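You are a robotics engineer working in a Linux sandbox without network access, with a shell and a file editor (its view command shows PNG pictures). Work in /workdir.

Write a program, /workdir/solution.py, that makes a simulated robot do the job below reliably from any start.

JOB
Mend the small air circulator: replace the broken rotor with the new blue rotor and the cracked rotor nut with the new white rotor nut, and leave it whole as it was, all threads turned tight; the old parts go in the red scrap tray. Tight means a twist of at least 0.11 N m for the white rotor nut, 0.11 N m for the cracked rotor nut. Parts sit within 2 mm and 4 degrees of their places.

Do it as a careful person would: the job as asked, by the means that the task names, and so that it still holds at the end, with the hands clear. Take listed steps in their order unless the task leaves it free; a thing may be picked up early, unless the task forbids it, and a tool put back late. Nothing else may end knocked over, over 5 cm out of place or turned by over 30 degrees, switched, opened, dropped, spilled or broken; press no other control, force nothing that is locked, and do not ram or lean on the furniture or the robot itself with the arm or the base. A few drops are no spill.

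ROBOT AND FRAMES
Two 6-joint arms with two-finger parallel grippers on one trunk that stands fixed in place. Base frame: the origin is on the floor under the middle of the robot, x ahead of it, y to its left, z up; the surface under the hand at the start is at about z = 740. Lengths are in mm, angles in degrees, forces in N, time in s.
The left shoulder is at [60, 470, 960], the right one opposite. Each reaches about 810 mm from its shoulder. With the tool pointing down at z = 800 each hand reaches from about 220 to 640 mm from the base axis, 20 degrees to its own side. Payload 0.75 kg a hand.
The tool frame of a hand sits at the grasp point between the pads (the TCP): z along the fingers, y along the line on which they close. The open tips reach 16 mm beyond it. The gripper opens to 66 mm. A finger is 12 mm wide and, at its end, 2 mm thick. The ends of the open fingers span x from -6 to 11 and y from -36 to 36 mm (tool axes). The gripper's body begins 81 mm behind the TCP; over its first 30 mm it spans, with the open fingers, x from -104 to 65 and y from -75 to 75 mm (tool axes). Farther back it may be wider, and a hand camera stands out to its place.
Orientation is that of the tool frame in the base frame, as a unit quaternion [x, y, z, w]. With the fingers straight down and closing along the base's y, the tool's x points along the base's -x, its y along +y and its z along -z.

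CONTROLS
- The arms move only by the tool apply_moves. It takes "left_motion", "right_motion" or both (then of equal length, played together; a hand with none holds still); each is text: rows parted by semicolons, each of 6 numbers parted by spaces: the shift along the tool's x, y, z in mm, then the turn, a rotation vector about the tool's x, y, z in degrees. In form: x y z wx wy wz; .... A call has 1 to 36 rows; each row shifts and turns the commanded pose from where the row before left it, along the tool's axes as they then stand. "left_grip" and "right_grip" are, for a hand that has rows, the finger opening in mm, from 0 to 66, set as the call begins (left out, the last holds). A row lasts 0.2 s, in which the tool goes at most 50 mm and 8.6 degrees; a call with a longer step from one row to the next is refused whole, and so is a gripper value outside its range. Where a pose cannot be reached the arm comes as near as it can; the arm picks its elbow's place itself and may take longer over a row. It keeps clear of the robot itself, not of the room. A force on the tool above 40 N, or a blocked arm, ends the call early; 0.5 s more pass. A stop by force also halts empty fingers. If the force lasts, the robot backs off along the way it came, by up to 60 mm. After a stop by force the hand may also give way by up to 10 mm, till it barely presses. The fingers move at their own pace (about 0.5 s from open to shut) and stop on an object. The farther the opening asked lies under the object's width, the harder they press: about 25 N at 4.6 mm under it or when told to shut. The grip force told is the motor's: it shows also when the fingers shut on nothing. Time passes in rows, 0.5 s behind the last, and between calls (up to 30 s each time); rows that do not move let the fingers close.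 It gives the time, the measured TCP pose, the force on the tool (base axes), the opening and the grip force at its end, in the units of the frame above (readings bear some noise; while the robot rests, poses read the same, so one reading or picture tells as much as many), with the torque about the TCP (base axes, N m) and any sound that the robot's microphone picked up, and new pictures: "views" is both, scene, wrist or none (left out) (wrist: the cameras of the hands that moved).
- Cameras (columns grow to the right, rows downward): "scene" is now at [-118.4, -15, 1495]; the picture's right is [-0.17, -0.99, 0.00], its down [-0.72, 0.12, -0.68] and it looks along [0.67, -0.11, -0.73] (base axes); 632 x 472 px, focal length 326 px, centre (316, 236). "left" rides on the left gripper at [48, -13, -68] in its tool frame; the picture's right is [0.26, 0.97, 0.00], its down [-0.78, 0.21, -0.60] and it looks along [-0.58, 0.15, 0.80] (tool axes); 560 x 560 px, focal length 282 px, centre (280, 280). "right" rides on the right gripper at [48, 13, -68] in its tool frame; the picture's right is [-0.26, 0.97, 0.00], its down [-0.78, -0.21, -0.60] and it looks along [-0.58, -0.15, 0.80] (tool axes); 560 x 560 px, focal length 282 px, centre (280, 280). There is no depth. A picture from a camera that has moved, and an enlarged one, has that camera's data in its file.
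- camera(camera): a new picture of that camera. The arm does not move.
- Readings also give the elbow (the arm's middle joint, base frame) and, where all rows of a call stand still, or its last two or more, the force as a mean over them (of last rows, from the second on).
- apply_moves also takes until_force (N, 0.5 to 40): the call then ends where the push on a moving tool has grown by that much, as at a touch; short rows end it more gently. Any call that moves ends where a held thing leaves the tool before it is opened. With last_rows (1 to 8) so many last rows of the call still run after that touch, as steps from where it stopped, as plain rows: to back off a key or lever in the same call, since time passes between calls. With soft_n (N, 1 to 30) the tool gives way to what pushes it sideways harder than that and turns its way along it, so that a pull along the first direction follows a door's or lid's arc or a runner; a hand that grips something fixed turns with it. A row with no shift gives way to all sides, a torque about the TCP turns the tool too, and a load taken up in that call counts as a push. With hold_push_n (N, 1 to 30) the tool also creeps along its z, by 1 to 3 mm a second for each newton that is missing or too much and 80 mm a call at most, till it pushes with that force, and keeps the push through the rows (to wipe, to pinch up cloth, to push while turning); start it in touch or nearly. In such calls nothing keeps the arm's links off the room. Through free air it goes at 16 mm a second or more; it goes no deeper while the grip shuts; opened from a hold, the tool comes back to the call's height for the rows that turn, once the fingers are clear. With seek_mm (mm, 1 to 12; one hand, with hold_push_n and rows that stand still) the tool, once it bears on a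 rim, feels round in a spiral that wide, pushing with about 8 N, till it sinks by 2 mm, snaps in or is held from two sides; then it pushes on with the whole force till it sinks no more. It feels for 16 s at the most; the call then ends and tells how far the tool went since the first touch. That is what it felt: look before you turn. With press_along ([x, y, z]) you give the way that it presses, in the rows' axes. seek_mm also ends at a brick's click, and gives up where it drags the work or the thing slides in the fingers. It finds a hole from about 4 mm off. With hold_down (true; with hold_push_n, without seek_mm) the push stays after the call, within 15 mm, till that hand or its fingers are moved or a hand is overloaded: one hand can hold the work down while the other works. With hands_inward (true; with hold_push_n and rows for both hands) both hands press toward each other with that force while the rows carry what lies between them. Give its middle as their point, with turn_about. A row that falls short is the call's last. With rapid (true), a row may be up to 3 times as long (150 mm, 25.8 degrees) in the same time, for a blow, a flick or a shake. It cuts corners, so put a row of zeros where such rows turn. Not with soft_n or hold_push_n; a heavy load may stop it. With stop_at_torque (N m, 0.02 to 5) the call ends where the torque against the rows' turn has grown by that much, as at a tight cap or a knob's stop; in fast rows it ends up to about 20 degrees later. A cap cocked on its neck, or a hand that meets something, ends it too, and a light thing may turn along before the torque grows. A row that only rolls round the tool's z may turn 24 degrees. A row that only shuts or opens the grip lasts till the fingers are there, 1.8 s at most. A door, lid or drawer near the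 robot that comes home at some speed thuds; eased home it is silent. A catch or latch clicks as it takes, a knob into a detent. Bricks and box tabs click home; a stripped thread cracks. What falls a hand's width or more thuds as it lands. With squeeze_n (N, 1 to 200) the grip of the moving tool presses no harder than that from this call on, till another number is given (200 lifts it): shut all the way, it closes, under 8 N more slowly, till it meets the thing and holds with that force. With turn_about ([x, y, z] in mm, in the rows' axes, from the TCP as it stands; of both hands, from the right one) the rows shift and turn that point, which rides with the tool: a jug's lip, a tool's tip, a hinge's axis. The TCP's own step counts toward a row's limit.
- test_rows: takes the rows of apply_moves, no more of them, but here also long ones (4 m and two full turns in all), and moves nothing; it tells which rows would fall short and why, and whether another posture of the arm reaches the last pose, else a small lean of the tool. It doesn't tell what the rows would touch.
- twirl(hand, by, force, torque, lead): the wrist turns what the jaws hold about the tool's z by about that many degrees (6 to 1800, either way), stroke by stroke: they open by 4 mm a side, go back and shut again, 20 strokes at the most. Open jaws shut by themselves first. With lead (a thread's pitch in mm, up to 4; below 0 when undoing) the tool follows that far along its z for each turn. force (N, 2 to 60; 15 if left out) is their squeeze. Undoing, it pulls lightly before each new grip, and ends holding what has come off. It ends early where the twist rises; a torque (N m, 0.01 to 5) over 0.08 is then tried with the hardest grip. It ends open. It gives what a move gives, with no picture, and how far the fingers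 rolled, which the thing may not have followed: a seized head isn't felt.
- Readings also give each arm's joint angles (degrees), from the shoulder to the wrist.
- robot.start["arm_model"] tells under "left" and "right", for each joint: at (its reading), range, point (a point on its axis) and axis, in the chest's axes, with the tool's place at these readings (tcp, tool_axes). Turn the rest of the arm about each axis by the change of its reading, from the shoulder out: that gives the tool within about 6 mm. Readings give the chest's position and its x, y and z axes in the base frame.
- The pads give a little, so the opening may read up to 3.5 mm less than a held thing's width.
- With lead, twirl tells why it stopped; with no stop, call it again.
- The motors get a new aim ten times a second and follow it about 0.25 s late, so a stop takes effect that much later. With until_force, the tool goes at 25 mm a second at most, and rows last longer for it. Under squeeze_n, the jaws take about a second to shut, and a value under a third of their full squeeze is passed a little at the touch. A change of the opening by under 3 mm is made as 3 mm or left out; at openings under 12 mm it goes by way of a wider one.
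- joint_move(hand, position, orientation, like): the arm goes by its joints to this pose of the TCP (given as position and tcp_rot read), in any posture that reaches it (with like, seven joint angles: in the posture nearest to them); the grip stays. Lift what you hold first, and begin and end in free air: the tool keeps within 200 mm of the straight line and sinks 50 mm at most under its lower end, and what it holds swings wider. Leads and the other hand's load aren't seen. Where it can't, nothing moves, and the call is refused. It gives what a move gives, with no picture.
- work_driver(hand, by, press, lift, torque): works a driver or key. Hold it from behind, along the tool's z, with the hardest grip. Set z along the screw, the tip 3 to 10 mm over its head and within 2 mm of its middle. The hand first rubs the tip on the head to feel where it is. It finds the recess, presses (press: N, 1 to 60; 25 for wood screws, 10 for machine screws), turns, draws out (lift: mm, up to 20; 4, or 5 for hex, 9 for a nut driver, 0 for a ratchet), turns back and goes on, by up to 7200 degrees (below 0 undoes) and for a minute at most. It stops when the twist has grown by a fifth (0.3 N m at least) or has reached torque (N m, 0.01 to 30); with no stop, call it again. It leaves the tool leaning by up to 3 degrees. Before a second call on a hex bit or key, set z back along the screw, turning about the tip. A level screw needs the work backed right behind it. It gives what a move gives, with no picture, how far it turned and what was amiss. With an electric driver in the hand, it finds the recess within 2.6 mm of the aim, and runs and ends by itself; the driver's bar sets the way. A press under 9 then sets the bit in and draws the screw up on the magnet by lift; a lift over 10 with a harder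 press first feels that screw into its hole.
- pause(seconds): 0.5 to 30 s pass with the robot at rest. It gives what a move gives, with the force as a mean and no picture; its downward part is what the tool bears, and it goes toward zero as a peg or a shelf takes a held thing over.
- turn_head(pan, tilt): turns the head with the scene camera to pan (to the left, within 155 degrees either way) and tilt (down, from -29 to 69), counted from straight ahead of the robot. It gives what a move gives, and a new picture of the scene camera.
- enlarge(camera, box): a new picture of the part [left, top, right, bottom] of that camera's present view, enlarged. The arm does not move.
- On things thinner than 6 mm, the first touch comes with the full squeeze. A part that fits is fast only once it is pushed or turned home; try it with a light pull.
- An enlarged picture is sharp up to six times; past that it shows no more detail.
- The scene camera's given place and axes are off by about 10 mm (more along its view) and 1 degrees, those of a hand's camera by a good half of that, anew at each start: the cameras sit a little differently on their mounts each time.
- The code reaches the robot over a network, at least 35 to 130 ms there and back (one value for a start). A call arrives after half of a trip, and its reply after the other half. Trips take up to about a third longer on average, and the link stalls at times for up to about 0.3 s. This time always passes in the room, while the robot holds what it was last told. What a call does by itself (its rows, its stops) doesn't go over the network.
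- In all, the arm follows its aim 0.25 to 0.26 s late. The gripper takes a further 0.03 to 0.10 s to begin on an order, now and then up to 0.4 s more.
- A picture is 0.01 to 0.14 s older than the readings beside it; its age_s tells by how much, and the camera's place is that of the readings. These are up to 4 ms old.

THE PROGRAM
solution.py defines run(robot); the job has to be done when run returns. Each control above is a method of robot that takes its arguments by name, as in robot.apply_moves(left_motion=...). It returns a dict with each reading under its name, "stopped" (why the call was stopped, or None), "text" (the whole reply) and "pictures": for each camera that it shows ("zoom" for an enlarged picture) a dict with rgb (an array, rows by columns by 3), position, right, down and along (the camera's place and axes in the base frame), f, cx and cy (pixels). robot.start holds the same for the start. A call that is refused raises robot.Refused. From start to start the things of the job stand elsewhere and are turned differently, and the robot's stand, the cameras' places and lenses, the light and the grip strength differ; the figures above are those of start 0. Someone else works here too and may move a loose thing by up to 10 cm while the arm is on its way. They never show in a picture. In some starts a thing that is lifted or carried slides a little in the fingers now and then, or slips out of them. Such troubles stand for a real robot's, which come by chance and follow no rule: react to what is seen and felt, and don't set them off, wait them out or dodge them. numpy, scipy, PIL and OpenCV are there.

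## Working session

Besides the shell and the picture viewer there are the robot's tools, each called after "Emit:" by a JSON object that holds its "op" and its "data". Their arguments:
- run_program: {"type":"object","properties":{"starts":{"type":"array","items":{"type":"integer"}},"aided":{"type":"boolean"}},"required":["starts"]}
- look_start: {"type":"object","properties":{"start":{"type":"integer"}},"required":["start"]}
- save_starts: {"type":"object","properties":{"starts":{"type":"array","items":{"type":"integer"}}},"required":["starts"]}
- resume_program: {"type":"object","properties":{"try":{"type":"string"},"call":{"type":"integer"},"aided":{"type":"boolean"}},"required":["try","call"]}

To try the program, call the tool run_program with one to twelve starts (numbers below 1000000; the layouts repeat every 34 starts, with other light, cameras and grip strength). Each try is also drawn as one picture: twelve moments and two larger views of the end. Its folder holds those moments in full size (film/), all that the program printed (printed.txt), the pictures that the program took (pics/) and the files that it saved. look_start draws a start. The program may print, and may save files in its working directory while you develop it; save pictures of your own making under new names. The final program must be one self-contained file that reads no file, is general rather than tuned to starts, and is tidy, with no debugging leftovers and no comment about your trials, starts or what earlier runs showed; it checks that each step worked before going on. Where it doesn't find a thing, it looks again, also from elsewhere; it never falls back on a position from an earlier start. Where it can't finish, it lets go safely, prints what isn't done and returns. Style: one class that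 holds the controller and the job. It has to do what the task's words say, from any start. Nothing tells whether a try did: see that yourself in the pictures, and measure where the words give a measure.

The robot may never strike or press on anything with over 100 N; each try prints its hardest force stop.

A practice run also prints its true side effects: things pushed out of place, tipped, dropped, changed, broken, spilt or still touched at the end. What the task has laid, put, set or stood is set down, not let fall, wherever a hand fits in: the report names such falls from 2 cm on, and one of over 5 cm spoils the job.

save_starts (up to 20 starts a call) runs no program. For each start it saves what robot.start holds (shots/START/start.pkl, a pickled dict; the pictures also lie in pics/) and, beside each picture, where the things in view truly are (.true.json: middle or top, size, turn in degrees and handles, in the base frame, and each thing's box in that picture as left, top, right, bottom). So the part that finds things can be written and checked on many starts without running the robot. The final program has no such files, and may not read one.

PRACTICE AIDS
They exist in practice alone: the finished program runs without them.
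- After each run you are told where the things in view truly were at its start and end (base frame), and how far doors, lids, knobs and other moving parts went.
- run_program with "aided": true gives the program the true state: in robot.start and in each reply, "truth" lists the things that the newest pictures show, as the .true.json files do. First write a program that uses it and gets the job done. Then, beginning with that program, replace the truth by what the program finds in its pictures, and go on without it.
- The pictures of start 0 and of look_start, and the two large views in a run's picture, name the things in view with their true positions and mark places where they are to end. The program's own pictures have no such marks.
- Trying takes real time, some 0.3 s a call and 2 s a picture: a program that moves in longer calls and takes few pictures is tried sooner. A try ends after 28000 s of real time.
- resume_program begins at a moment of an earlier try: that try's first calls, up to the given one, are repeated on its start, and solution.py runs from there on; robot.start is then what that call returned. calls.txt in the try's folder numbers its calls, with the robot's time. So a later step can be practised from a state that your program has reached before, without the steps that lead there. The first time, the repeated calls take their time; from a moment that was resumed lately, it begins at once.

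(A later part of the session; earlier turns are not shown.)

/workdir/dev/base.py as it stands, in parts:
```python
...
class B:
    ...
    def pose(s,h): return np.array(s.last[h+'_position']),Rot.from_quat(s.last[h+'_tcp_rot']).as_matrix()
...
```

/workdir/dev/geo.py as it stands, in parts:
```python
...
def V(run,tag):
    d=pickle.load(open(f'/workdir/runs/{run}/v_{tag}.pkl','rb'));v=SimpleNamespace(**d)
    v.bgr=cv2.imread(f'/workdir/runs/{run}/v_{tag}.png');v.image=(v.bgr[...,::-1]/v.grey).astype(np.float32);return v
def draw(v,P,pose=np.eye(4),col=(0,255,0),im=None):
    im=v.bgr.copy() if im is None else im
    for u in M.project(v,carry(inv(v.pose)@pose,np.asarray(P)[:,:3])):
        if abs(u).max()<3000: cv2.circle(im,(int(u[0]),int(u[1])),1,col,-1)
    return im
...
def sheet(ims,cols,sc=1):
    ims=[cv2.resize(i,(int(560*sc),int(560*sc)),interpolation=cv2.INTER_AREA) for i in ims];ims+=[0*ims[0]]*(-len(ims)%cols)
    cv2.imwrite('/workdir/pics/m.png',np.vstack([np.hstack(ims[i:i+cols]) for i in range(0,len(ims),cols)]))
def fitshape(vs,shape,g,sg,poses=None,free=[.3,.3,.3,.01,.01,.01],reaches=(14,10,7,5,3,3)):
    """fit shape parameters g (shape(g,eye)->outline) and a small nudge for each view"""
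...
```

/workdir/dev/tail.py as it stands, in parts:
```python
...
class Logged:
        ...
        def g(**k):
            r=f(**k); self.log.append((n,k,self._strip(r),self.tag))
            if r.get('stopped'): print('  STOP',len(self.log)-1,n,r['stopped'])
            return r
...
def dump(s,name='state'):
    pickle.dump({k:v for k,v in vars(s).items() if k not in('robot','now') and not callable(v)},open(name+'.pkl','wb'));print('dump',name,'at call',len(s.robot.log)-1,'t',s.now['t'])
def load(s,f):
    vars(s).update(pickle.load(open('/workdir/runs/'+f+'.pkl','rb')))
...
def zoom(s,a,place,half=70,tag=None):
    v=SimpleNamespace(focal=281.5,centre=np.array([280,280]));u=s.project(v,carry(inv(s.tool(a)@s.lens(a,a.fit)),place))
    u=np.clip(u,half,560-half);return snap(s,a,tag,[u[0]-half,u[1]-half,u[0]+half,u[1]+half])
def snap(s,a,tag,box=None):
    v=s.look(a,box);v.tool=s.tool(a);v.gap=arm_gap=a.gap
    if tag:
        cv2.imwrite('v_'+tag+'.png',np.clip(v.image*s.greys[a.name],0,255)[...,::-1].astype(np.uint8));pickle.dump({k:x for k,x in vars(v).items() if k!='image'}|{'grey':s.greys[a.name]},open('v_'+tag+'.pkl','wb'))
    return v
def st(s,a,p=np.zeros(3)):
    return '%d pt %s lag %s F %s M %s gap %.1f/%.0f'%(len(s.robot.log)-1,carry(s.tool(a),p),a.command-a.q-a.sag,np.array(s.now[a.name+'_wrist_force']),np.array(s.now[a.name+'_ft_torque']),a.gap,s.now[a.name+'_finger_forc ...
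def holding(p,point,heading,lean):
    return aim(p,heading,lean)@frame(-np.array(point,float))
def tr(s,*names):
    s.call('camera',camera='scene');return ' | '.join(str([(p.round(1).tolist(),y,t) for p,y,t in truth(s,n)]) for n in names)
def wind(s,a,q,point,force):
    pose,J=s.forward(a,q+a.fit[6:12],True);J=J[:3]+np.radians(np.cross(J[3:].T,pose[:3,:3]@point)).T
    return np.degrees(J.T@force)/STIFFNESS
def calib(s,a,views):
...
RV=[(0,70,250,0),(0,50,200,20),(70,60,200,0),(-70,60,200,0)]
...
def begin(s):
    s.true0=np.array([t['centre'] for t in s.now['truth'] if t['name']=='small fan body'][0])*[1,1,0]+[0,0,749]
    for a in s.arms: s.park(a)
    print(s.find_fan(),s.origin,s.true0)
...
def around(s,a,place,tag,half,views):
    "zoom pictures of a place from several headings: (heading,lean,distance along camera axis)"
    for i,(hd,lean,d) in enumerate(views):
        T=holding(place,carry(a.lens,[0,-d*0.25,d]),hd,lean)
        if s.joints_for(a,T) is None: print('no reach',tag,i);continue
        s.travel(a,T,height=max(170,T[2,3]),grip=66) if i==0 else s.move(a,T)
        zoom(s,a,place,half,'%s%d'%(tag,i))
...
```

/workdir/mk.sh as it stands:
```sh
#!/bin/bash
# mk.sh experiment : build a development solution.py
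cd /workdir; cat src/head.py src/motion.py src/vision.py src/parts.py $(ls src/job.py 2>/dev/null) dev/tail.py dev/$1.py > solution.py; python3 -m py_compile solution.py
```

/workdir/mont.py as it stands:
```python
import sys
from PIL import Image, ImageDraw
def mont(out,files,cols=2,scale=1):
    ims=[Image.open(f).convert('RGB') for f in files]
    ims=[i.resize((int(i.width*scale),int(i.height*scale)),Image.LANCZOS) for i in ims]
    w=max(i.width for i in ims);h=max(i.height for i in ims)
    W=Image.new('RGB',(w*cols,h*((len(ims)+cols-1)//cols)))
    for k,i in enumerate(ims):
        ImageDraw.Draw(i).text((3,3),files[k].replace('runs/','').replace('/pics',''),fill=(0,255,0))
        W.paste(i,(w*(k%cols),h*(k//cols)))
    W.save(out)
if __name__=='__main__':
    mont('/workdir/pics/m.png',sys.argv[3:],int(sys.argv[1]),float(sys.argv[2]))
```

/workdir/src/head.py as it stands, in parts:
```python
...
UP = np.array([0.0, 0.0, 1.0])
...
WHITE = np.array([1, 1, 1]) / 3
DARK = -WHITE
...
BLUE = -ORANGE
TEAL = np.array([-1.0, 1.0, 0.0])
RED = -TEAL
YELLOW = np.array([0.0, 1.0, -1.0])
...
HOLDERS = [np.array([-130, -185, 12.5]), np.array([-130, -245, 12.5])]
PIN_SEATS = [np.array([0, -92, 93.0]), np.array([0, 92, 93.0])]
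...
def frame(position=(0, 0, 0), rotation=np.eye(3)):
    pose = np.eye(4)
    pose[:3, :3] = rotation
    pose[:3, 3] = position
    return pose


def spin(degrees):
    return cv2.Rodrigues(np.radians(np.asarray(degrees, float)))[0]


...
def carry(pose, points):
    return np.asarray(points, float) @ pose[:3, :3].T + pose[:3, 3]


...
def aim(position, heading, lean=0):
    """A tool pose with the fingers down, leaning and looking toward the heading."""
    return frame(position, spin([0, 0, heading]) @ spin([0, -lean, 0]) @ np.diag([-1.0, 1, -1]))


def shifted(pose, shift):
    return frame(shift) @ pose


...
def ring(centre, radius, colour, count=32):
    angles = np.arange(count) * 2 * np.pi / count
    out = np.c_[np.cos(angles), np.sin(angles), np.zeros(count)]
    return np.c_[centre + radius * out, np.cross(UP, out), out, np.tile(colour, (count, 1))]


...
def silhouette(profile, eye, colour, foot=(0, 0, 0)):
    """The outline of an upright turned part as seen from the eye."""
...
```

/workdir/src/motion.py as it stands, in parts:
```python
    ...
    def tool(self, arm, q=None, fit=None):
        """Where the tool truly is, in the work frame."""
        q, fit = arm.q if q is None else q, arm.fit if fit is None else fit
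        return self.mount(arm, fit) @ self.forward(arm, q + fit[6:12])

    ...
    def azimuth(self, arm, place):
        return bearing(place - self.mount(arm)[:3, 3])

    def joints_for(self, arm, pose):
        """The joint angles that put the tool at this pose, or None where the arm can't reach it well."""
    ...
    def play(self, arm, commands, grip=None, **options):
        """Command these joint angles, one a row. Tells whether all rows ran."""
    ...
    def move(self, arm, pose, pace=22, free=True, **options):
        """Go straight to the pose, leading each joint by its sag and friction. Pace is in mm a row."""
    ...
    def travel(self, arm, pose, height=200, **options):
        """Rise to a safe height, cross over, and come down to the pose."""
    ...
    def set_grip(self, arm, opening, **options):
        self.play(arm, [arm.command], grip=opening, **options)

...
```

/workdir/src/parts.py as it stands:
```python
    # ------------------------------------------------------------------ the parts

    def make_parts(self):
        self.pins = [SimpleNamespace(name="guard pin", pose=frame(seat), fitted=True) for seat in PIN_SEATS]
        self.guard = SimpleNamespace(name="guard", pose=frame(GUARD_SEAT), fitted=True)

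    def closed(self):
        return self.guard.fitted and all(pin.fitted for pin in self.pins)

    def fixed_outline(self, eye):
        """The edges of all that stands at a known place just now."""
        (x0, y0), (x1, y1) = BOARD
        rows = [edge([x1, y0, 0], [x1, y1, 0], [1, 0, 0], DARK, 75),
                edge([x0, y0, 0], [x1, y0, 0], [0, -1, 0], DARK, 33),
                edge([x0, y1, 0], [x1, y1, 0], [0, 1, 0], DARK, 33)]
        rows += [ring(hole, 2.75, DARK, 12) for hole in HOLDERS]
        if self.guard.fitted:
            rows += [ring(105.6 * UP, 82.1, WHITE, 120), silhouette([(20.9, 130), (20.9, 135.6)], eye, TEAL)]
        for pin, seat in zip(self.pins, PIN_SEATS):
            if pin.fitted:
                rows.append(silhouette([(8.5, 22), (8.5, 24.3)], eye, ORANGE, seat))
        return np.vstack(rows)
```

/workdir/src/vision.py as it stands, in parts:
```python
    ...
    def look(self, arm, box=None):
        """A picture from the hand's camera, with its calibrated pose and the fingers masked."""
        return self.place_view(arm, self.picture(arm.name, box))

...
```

Emit:
{"op": "resume_program", "data": {"try": "runs/020_start0", "call": 227, "aided": true}}

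```text
start 0: the program ran to its end; ended at 575 s after 92 calls; force stops 0; side effects: sf rotor worn is still touched; picture: runs/025_start0/film.png
truly, at the start (base frame, mm): blue rotor middle [520.0, -61.0, 763.0], turned -90.0 degrees; front guard middle [470.0, -235.0, 864.0], turned -90.0 degrees; white rotor nut middle [326.0, -233.0, 758.0], turned 18.0 degrees; guard pin middle [470.0, -143.0, 854.0], turned -90.0 degrees; guard pin middle [470.0, -327.0, 854.0], turned -90.0 degrees; broken rotor middle [463.0, -238.0, 835.0], turned -90.0 degrees; cracked rotor nut middle [470.0, -235.0, 858.0], turned -90.0 degrees; red scrap tray top [450.0, 119.0, 753.0], turned -90.0 degrees; small fan body middle [470.0, -235.0, 804.0], turned -90.0 degrees; red scrap tray middle [450.0, 119.0, 760.0], turned -90.0 degrees; fan parts board middle [450.0, -170.0, 750.0], turned -90.0 degrees
truly, at the end (base frame, mm): blue rotor middle [520.0, -61.0, 763.0], turned -90.0 degrees; front guard middle [501.0, -440.0, 770.0], turned -97.0 degrees; white rotor nut middle [326.0, -233.0, 758.0], turned 18.0 degrees; guard pin middle [340.0, -480.0, 762.0], turned -74.0 degrees; guard pin middle [341.0, -420.0, 762.0], turned -57.0 degrees; broken rotor middle [463.0, -243.0, 878.0], turned -91.0 degrees; cracked rotor nut middle [351.0, -123.0, 758.0], turned 74.0 degrees; red scrap tray top [450.0, 119.0, 753.0], turned -90.0 degrees; small fan body middle [470.0, -239.0, 804.0], turned -93.0 degrees; fan parts board middle [450.0, -170.0, 750.0], turned -90.0 degrees; small air circulator leaflet middle [754.0, -249.0, 873.0], turned -91.0 degrees; red scrap tray middle [450.0, 119.0, 760.0], turned -90.0 degrees
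```

```bash
cd /workdir && R=$(ls -d runs/* | tail -1); echo $R; cat $R/out.txt; tail -1 $R/calls.txt; python3 mont.py 4 0.65 $R/v_*.png
```

```text
runs/025_start0
0 424.9 [ -1.15  -4.34 113.39] [ -1.06  -4.41 113.99] [ -1.14  -4.4  114.  ] [([-1.0, -5.0, 110.0], 177.0, 0)] | [([-1.0, -5.0, 55.0], -93.0, 0)]
1 433.9 [ -0.74  -3.7  114.  ] [ -0.24  -4.71 114.69] [ -0.98  -4.48 114.75] [([-1.0, -5.0, 111.0], 88.0, 0)] | [([-1.0, -4.0, 55.0], -93.0, 0)]
2 442.6 [ -0.95  -4.12 115.19] [ -0.55  -4.62 115.89] [ -1.03  -4.48 115.5 ] [([-1.0, -4.0, 112.0], -2.0, 0)] | [([-1.0, -4.0, 55.0], -93.0, 0)]
3 451.8 [ -0.86  -4.63 115.99] [ -0.76  -4.32 116.69] [ -0.82  -4.34 116.25] [([-1.0, -4.0, 112.0], -92.0, 0)] | [([-1.0, -4.0, 55.0], -93.0, 0)]
4 461.4 [ -0.65  -3.42 116.49] [ -0.14  -4.51 117.09] [ -0.87  -4.3  117.  ] [([-1.0, -4.0, 113.0], 178.0, 0)] | [([-1.0, -4.0, 55.0], -93.0, 0)]
5 470.7 [ -0.36  -3.61 117.59] [  0.07  -4.51 118.19] [ -0.6   -4.33 117.75] [([0.0, -4.0, 114.0], 88.0, 0)] | [([0.0, -4.0, 55.0], -93.0, 0)]
6 479.3 [ -0.45  -3.93 118.19] [  0.05  -4.31 118.89] [ -0.53  -4.18 118.5 ] [([0.0, -4.0, 115.0], -1.0, 0)] | [([0.0, -4.0, 55.0], -93.0, 0)]
7 488.3 [ -0.03  -3.43 119.49] [  0.67  -4.12 119.99] [ -0.21  -3.93 119.25] [([0.0, -4.0, 115.0], -91.0, 0)] | [([0.0, -4.0, 55.0], -93.0, 0)]
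8 497.1 [  0.15  -2.61 120.7 ] [  1.27  -4.21 121.1 ] [ -0.17  -3.82 120.  ] [([0.0, -4.0, 116.0], 178.0, 0)] | [([0.0, -4.0, 55.0], -93.0, 0)]
51 pt [  4.15  -2.6  129.71] lag [ 0.11 -0.67 -0.23  0.07  0.61  0.17] F [ 3.2  1.2 -2.9] M [ 0.01 -0.04  0.05] gap 24.2/25
[([4.0, -2.0, 142.0], 178.0, 1)] | [([-7.0, -7.0, 86.0], -93.0, 0)] | [([0.0, -4.0, 55.0], -93.0, 0)]
58 pt [-119.6   110.84   14.39] lag [-0.32  0.6   0.55  0.23  0.04 -0.41] F [ 0.  -0.7  3.4] M [-0.09  0.06 -0.09] gap 24.2/25
[([-119.0, 112.0, 9.0], 74.0, 0)]
84 pt [ 0.11 -3.74 96.82] lag [-0.19  0.17  0.03 -0.12  0.02 -0.1 ] F [-0.9 -1.6  0. ] M [0.05 0.   0.06] gap 30.8/25
dump g at call 85 t 570.9
86 pt [ -0.02  -3.4  102.51] lag [ 0.19 -0.79 -0.67 -0.03  0.55 -0.41] F [ 0.3 -1.1 -3. ] M [-0.01 -0.06 -0.09] gap 30.8/25 [([-8.0, -7.0, 92.0], -91.0, 0)] | [([0.0, -4.0, 55.0], -93.0, 0)]
88 pt [  0.03  -3.61 114.7 ] lag [-0.22 -0.8  -0.6   0.01  0.41 -0.49] F [-0.2 -0.8 -2.7] M [ 0.03 -0.05 -0.01] gap 30.8/25 [([-8.0, -7.0, 104.0], -91.0, 0)] | [([0.0, -4.0, 55.0], -93.0, 0)]
90 pt [  0.5   -4.38 139.16] lag [ 0.08 -0.78 -0.74  0.06  0.59 -0.44] F [ 0.3 -0.8 -3.7] M [ 0.06 -0.02 -0.05] gap 30.8/25 [([-7.0, -8.0, 129.0], -91.0, 0)] | [([0.0, -4.0, 55.0], -93.0, 0)]
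dump state at call 92 t 575.2
real time 205 cpu 2
319 575.4 s camera
```

View /workdir/pics/m.png

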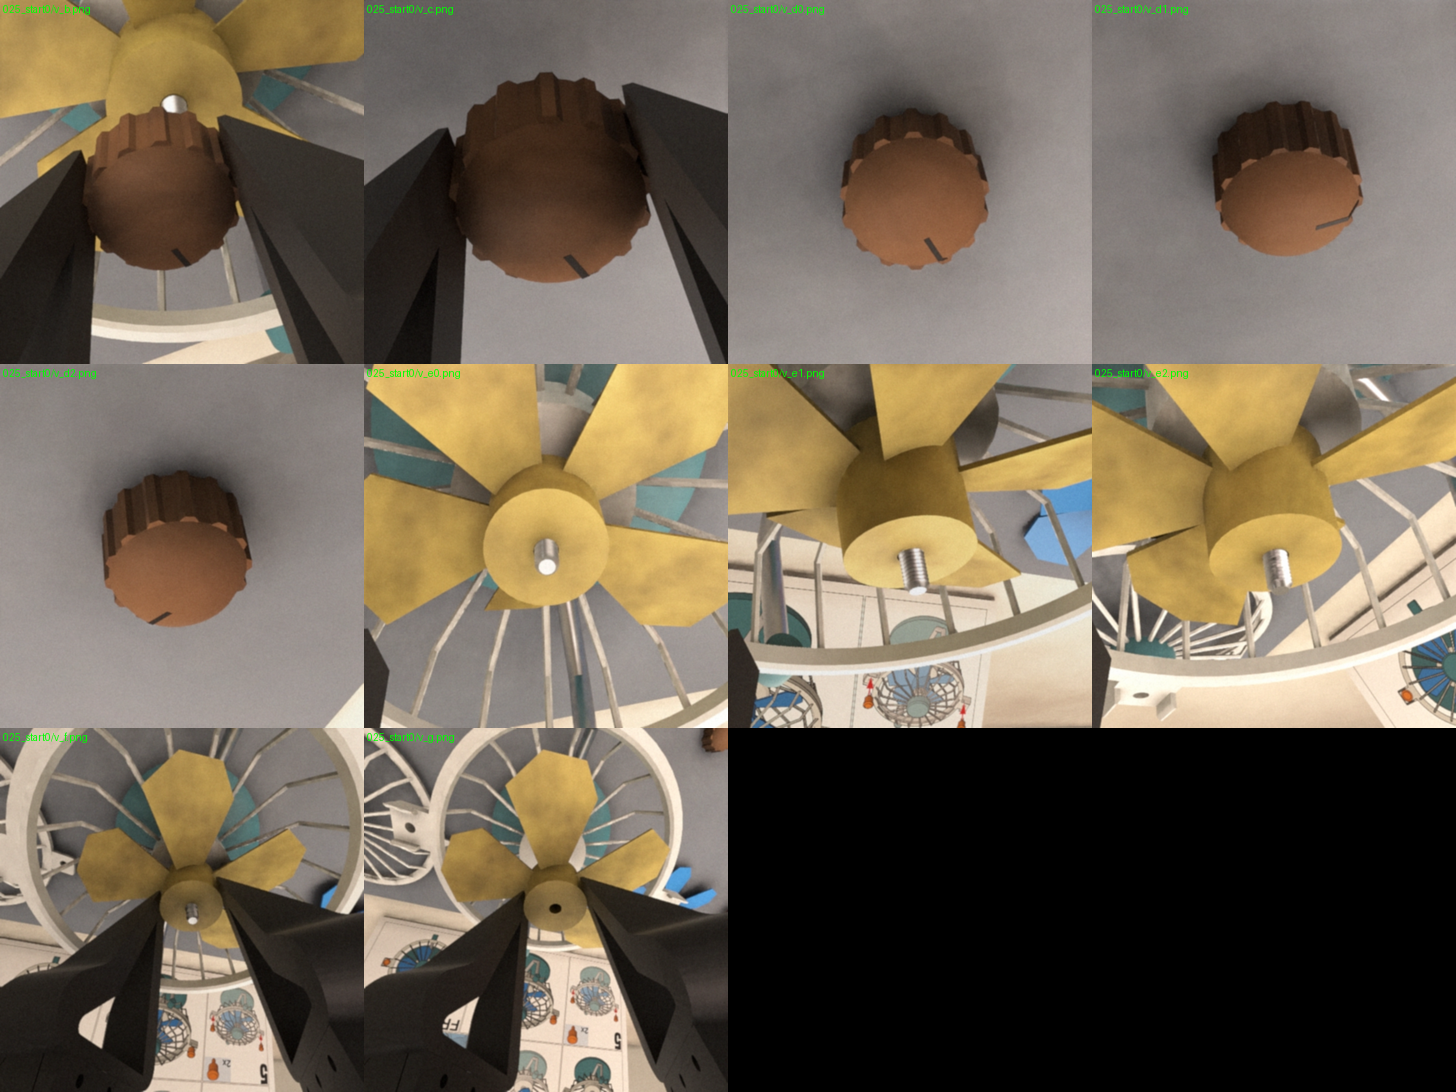

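```bash
cd /workdir && cat > dev/x6.py <<'E'
def main(s):
    load(s,'025_start0/state');s.true0=np.array([470,-235,749]);a=s.right
    G=np.array([0,0,11.]);S=np.array([-115,200,25.])
    s.travel(a,holding(S+25*UP,G,60,0),height=170);snap(s,a,'a');s.move(a,holding(S,G,60,0),free=False);print(st(s,a,G));s.set_grip(a,44)
    s.move(a,holding(S+40*UP,G,60,0),free=False);print(tr(s,'broken rotor'));snap(s,a,'a2')
    F=np.array([0,-4,0.])
    around(s,a,F+90*UP,'s',90,[(0,0,150),(40,30,140),(-50,25,140),(100,10,150)])
    around(s,a,F+100*UP,'t',280,[(0,0,170),(90,0,170)])
    around(s,a,np.array([50,174,20.]),'r',170,[(40,15,140),(0,25,140),(80,25,140)])
    around(s,a,np.array([-144,2,9.]),'w',70,[(40,0,130),(110,20,130),(-20,20,130)])
    dump(s)
E
./mk.sh x6
```

```text
(no output)
```

Emit:
{"op": "resume_program", "data": {"try": "runs/025_start0", "call": 319, "aided": true}}

```text
start 0: the program ran to its end; ended at 673 s after 40 calls; force stops 0; side effects: none; picture: runs/026_start0/film.png
truly, at the start (base frame, mm): blue rotor middle [520.0, -61.0, 763.0], turned -90.0 degrees; front guard middle [470.0, -235.0, 864.0], turned -90.0 degrees; white rotor nut middle [326.0, -233.0, 758.0], turned 18.0 degrees; guard pin middle [470.0, -143.0, 854.0], turned -90.0 degrees; guard pin middle [470.0, -327.0, 854.0], turned -90.0 degrees; broken rotor middle [463.0, -238.0, 835.0], turned -90.0 degrees; cracked rotor nut middle [470.0, -235.0, 858.0], turned -90.0 degrees; red scrap tray top [450.0, 119.0, 753.0], turned -90.0 degrees; small fan body middle [470.0, -235.0, 804.0], turned -90.0 degrees; red scrap tray middle [450.0, 119.0, 760.0], turned -90.0 degrees; fan parts board middle [450.0, -170.0, 750.0], turned -90.0 degrees
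truly, at the end (base frame, mm): blue rotor middle [520.0, -61.0, 763.0], turned -90.0 degrees; front guard middle [501.0, -440.0, 770.0], turned -97.0 degrees; white rotor nut middle [326.0, -233.0, 758.0], turned 18.0 degrees; guard pin middle [340.0, -480.0, 762.0], turned -74.0 degrees; guard pin middle [341.0, -420.0, 762.0], turned -57.0 degrees; broken rotor middle [349.0, -42.0, 763.0], turned -61.0 degrees; cracked rotor nut middle [351.0, -123.0, 758.0], turned 74.0 degrees; red scrap tray top [450.0, 119.0, 753.0], turned -90.0 degrees; fan parts board middle [450.0, -170.0, 750.0], turned -90.0 degrees; small fan body middle [470.0, -232.0, 804.0], turned -100.0 degrees; red scrap tray middle [450.0, 119.0, 760.0], turned -90.0 degrees; small air circulator leaflet middle [754.0, -249.0, 873.0], turned -91.0 degrees
```

```bash
cd /workdir && R=$(ls -d runs/* | tail -1); echo $R; cat $R/out.txt; tail -1 $R/calls.txt; python3 mont.py 5 0.56 $R/v_*.png
```

```text
runs/026_start0
5 pt [-115.33  201.42   25.6 ] lag [-0.45  0.38  1.01  0.33 -0.5  -0.71] F [0.5 0.5 3.5] M [-0.05  0.02 -0.03] gap 30.8/25
[([-121.0, 193.0, 14.0], -61.0, 0)]
dump state at call 40 t 673.3
real time 80 cpu 1
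359 673.4 s enlarge
```

View /workdir/pics/m.png

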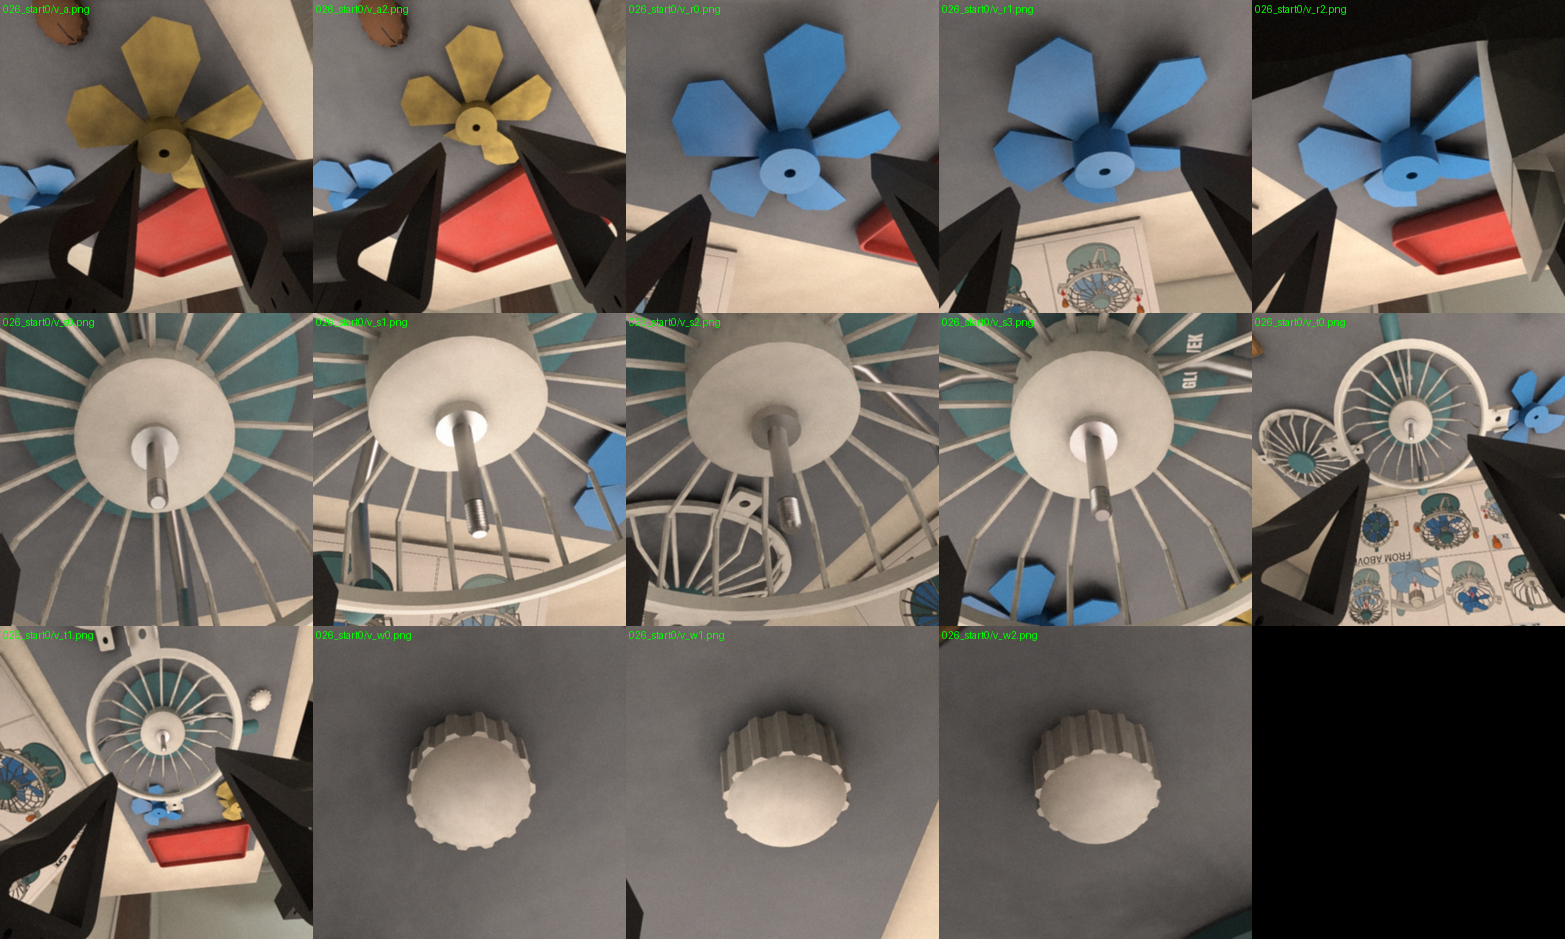

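```bash
cd /workdir && cat > dev/g1.py <<'E'
exec(open('/workdir/dev/geo.py').read())
def flip(r): r=r.copy();r[:,6:9]*=-1;return r
F1=frame([-1,-4,0],spin([0,0,-4]));F2=frame([0,-4,0],spin([0,0,-3]))
ims=[]
def go(name,vs,shape,g,sg,poses,free=[.7,.7,.3,.01,.01,.01],show=(0,),**k):
    print(name,end=' ');g,P=fitshape(vs,shape,g,sg,poses,free,**k);print('   ',[p[:3,3].round(1).tolist() for p in P])
    for i in show: ims.append(draw(vs[i],shape(g,carry(inv(P[i]),vs[i].pose[:3,3])),P[i]))
def rim(g,eye):
    o=ring(g[0]*UP,g[1],WHITE,120);i=flip(ring(g[0]*UP,g[2],WHITE,120))
    o=o[((eye-o[:,:3])*o[:,6:9]).sum(1)<0];i=i[((eye-i[:,:3])*i[:,6:9]).sum(1)<0]
    return np.vstack([o,i]+[ring([0,k*g[3],g[0]],g[4],DARK,16) for k in (1,-1)])
go('rim',[V('020_start0',t) for t in ('o0','o1','o2','q0','q1')]+[V('026_start0',t) for t in ('t0','t1')],rim,[100,82,75,92,3.3],[2,1,2,1,.3],[F1]*5+[F2]*2,[.7,.7,.3,.01,.01,1],show=(0,3),reaches=(6,5,4,3,3))
def motor(g,eye): return np.vstack([ring(g[0]*UP,g[1],WHITE,60)])
go('motor',[V('026_start0','s%d'%i) for i in range(4)],motor,[68,26],[3,2],[F2]*4,[.4,.4,.3,.01,.01,.01],show=(1,))
def hub(g,eye): return np.vstack([ring(g[0]*UP,g[1],YELLOW+WHITE,40)])
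go('hub',[V('025_start0','e%d'%i) for i in range(3)],hub,[100,16],[1,1],[F2]*3,[.4,.4,.3,.01,.01,.01],show=(1,))
def bhub(g,eye): return np.vstack([silhouette([(g[1],18),(g[1],g[0])],eye,BLUE),ring(g[0]*UP,g[2],DARK,16)])
go('bhub',[V('026_start0','r%d'%i) for i in range(2)],bhub,[28,16,3.3],[.3,1,.3],[frame([50,174,0])]*2,show=(0,))
def nut(c): return lambda g,eye: silhouette([(g[0],0),(g[0],g[1]),(g[2],g[3]),(4,18)],eye,c)
go('wnut',[V('026_start0','w%d'%i) for i in range(3)],nut(WHITE),[12.5,15,10,17],[1,1,.3,.5],[frame([-144,2,0])]*3,show=(0,1))
go('cnut',[V('025_start0','d%d'%i) for i in range(3)],nut(RED),[12.5,15,10,17],[1,1,.3,.5],[frame([-119,112,0])]*3,show=(1,))
def grim(g,eye):
    o=ring(g[0]*UP,g[1],WHITE,120)
    return np.vstack([o]+[ring([0,k*g[2],g[0]],g[3],DARK,16) for k in (1,-1)]+[silhouette([(g[4],32),(g[4],g[5]),(g[6],42)],eye,TEAL)])
go('guard',[V('020_start0','a1'),V('019_start0','g0')]+[V('018_start0','l%d'%i) for i in range(3)]+[V('019_start0','hub%d'%i) for i in range(3)],grim,[11.6,82,92,3.3,21,40,19],[1,1,1,.3,.5,1,1],[frame([31,-205,0],spin([0,0,-4])),shifted(F1,94*UP)]+[frame([-3,-4,94],spin([0,0,-2]))]*3+[shifted(F1,94*UP)]*3,[.7,.7,.3,.01,.01,1],show=(0,1,2,5),reaches=(8,6,5,4,3,3))
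sheet(ims,4,.7)
E
python3 dev/g1.py
```

```text
rim g [101.67  82.13  74.91  92.05   2.89] sd [0.51 0.25 0.26 0.29 0.03] [[125 127 126  25  25 126 126]
 [123 125 122  24  24 122 123]]
    [[-1.0, -4.4, -0.0], [-0.6, -4.3, 0.0], [-1.0, -4.6, -0.2], [-0.9, -4.8, 0.1], [-1.5, -4.6, 0.1], [0.1, -4.3, 0.1], [-0.1, -3.7, -0.1]]
motor g [68.24 27.85] sd [0.3  0.06] [[60 57 54 57]
 [58 57 52 57]]
    [[-0.5, -4.0, -0.0], [0.1, -4.3, 0.0], [-0.1, -4.4, 0.0], [-0.0, -3.9, -0.1]]
hub g [102.23  15.92] sd [0.26 0.04] [[39 38 33]
 [38 37 32]]
    [[-0.1, -4.1, 0.1], [0.2, -4.3, 0.0], [0.0, -4.5, 0.0]]
bhub g [28.36 15.63  3.44] sd [0.27 0.1  0.23] [[33 26]
 [27  5]]
    [[48.9, 176.0, 0.1], [51.2, 175.7, 0.2]]
wnut g [12.52 14.16 10.03 17.11] sd [0.03 0.15 0.2  0.21] [[48 58 55]
 [26 36 35]]
    [[-143.9, 1.9, 0.0], [-144.2, 2.8, 0.1], [-143.6, 1.8, 0.1]]
cnut g [13.27 12.88 10.05 16.87] sd [0.05 0.22 0.18 0.23] [[43 51 55]
 [15 26 30]]
    [[-118.6, 112.0, 0.1], [-118.3, 111.9, 0.3], [-119.6, 112.9, -0.0]]
guard g [11.19 82.37 92.35  3.37 20.95 40.78 20.69] sd [0.11 0.15 0.17 0.02 0.04 0.43 0.06] [[178 131  33  26  34  93  74 103]
 [175 119  33  22  30  74  49  73]]
    [[31.1, -205.1, 0.3], [-0.6, -4.0, 93.8], [-2.3, -3.8, 94.2], [-3.1, -4.3, 93.9], [-3.0, -3.2, 94.3], [-0.5, -4.0, 94.1], [-0.2, -3.8, 94.5], [-0.6, -4.7, 94.1]]
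```

View /workdir/pics/m.png

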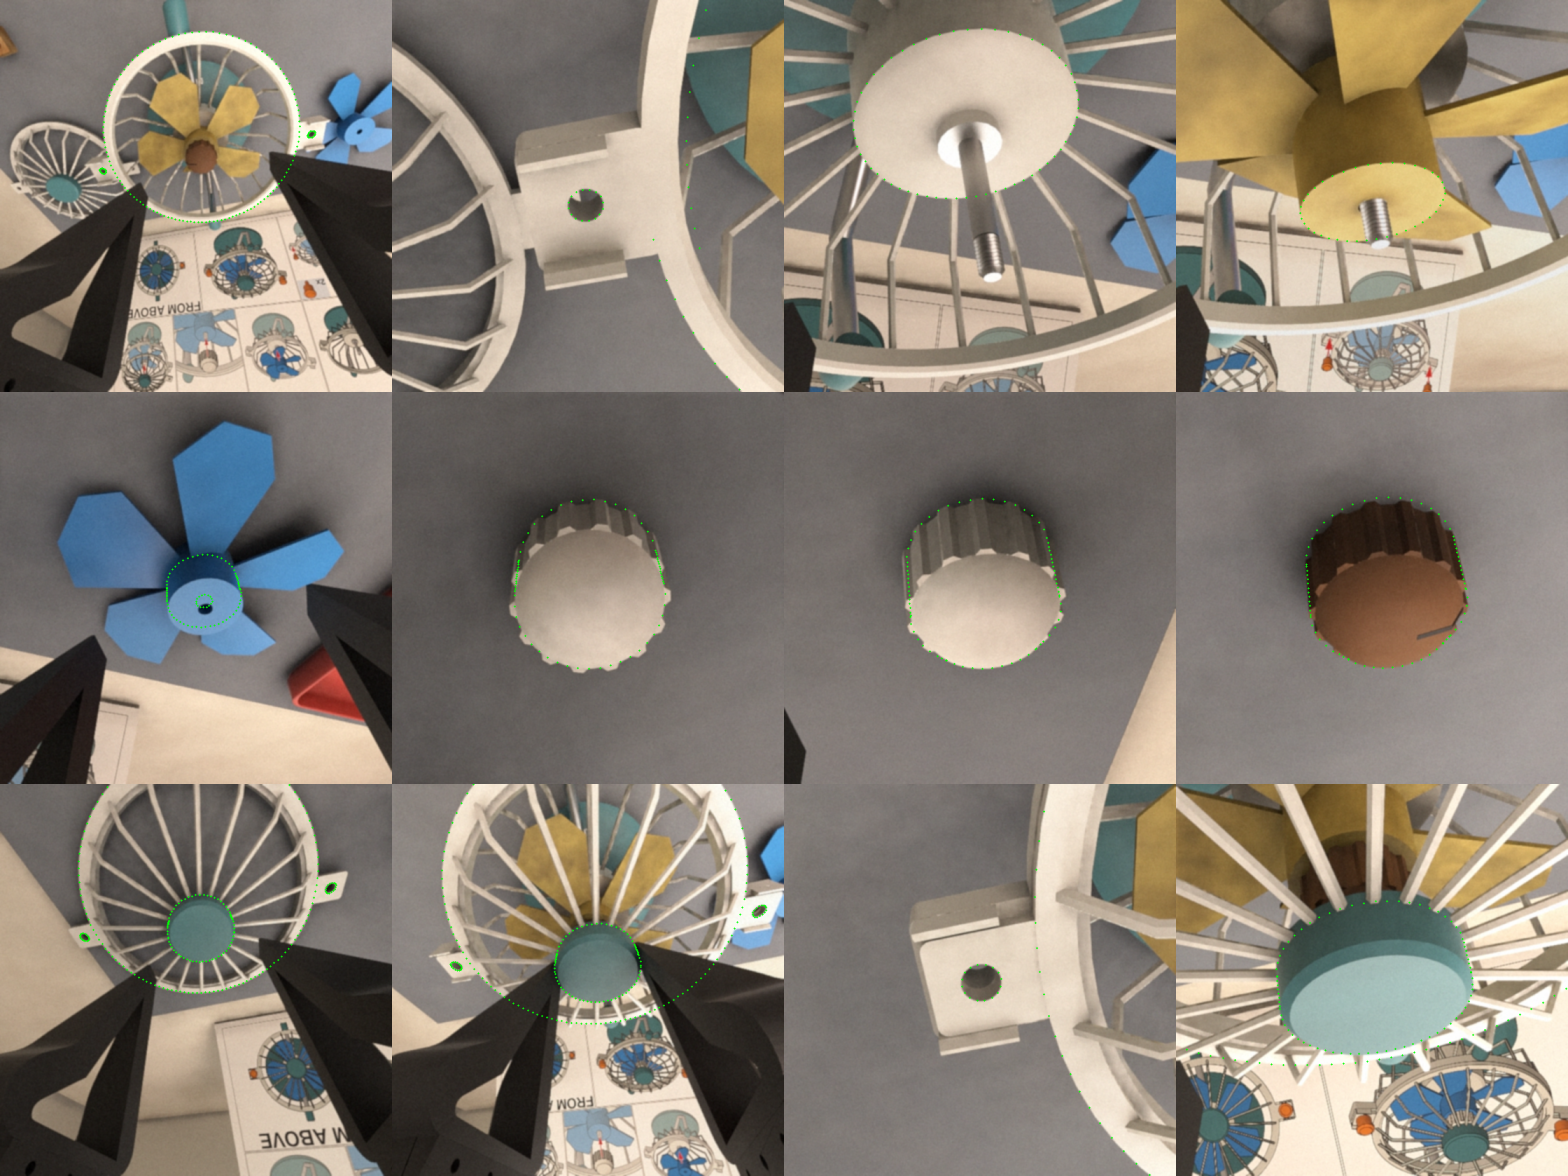

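```bash
cd /workdir && cat > dev/x7.py <<'E'
def touch(s,a,place,hd):
    tip=np.array([2,0,16.]);s.travel(a,holding(place+12*UP,tip,hd,0),height=180,grip=0);s.move(a,holding(place+5*UP,tip,hd,0));zs=[]
    for k in range(12):
        s.play(a,[a.command+wind(s,a,a.q,tip,-1.0*UP)*[0,1,0,0,0,0]*1.3]);zs.append(carry(s.tool(a),tip)[2]-place[2])
        if k>3 and zs[-4]-zs[-1]<.5 and s.now['right_wrist_force'][2]>6: break
    print('touch',place,np.array(zs),s.now['right_wrist_force'][2]);s.touches.append((a.q.copy(),place[2]))
def main(s):
    s.touches=[];begin(s);a=s.right;n=[0];look=s.look
    def saving(arm,box=None):
        v=look(arm,box);v.gap=arm.gap;tag='%02d'%n[0];n[0]+=1
        cv2.imwrite('v_'+tag+'.png',np.clip(v.image*s.greys[arm.name],0,255)[...,::-1].astype(np.uint8));pickle.dump({k:x for k,x in vars(v).items() if k!='image'}|{'grey':s.greys[arm.name]},open('v_'+tag+'.pkl','wb'));return v
    s.look=saving
    calib(s,a,RV);az=s.azimuth(a,np.zeros(3))
    around(s,a,136*UP,'',140,[(az,10,130),(az+70,10,130),(az-70,10,130),(az,35,130)]) if 0 else None
    for place,half,views in ((136*UP,200,[(az,5,130),(az+70,5,130),(az-70,5,130),(az,30,130)]),(HOLDERS[1],90,[(0,0,130),(70,0,130),(-70,0,130),(10,30,130)]),(PIN_SEATS[0]+20*UP,90,[(0,10,130),(-70,10,130),(90,10,130)])):
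        for i,(hd,lean,d) in enumerate(views):
            T=holding(place,carry(a.lens,[0,-d*0.25,d]),hd,lean)
            if s.joints_for(a,T) is None: continue
            s.travel(a,T,height=max(180,T[2,3])) if i==0 else s.move(a,T)
            zoom(s,a,place,half)
    touch(s,a,np.array([-60,-270,0.]),0)
    if s.joints_for(a,aim(165*UP,az)) is not None: touch(s,a,136*UP,az)
    s.move(a,shifted(s.tool(a),30*UP),free=False);dump(s)
E
./mk.sh x7
```

```text
(no output)
```

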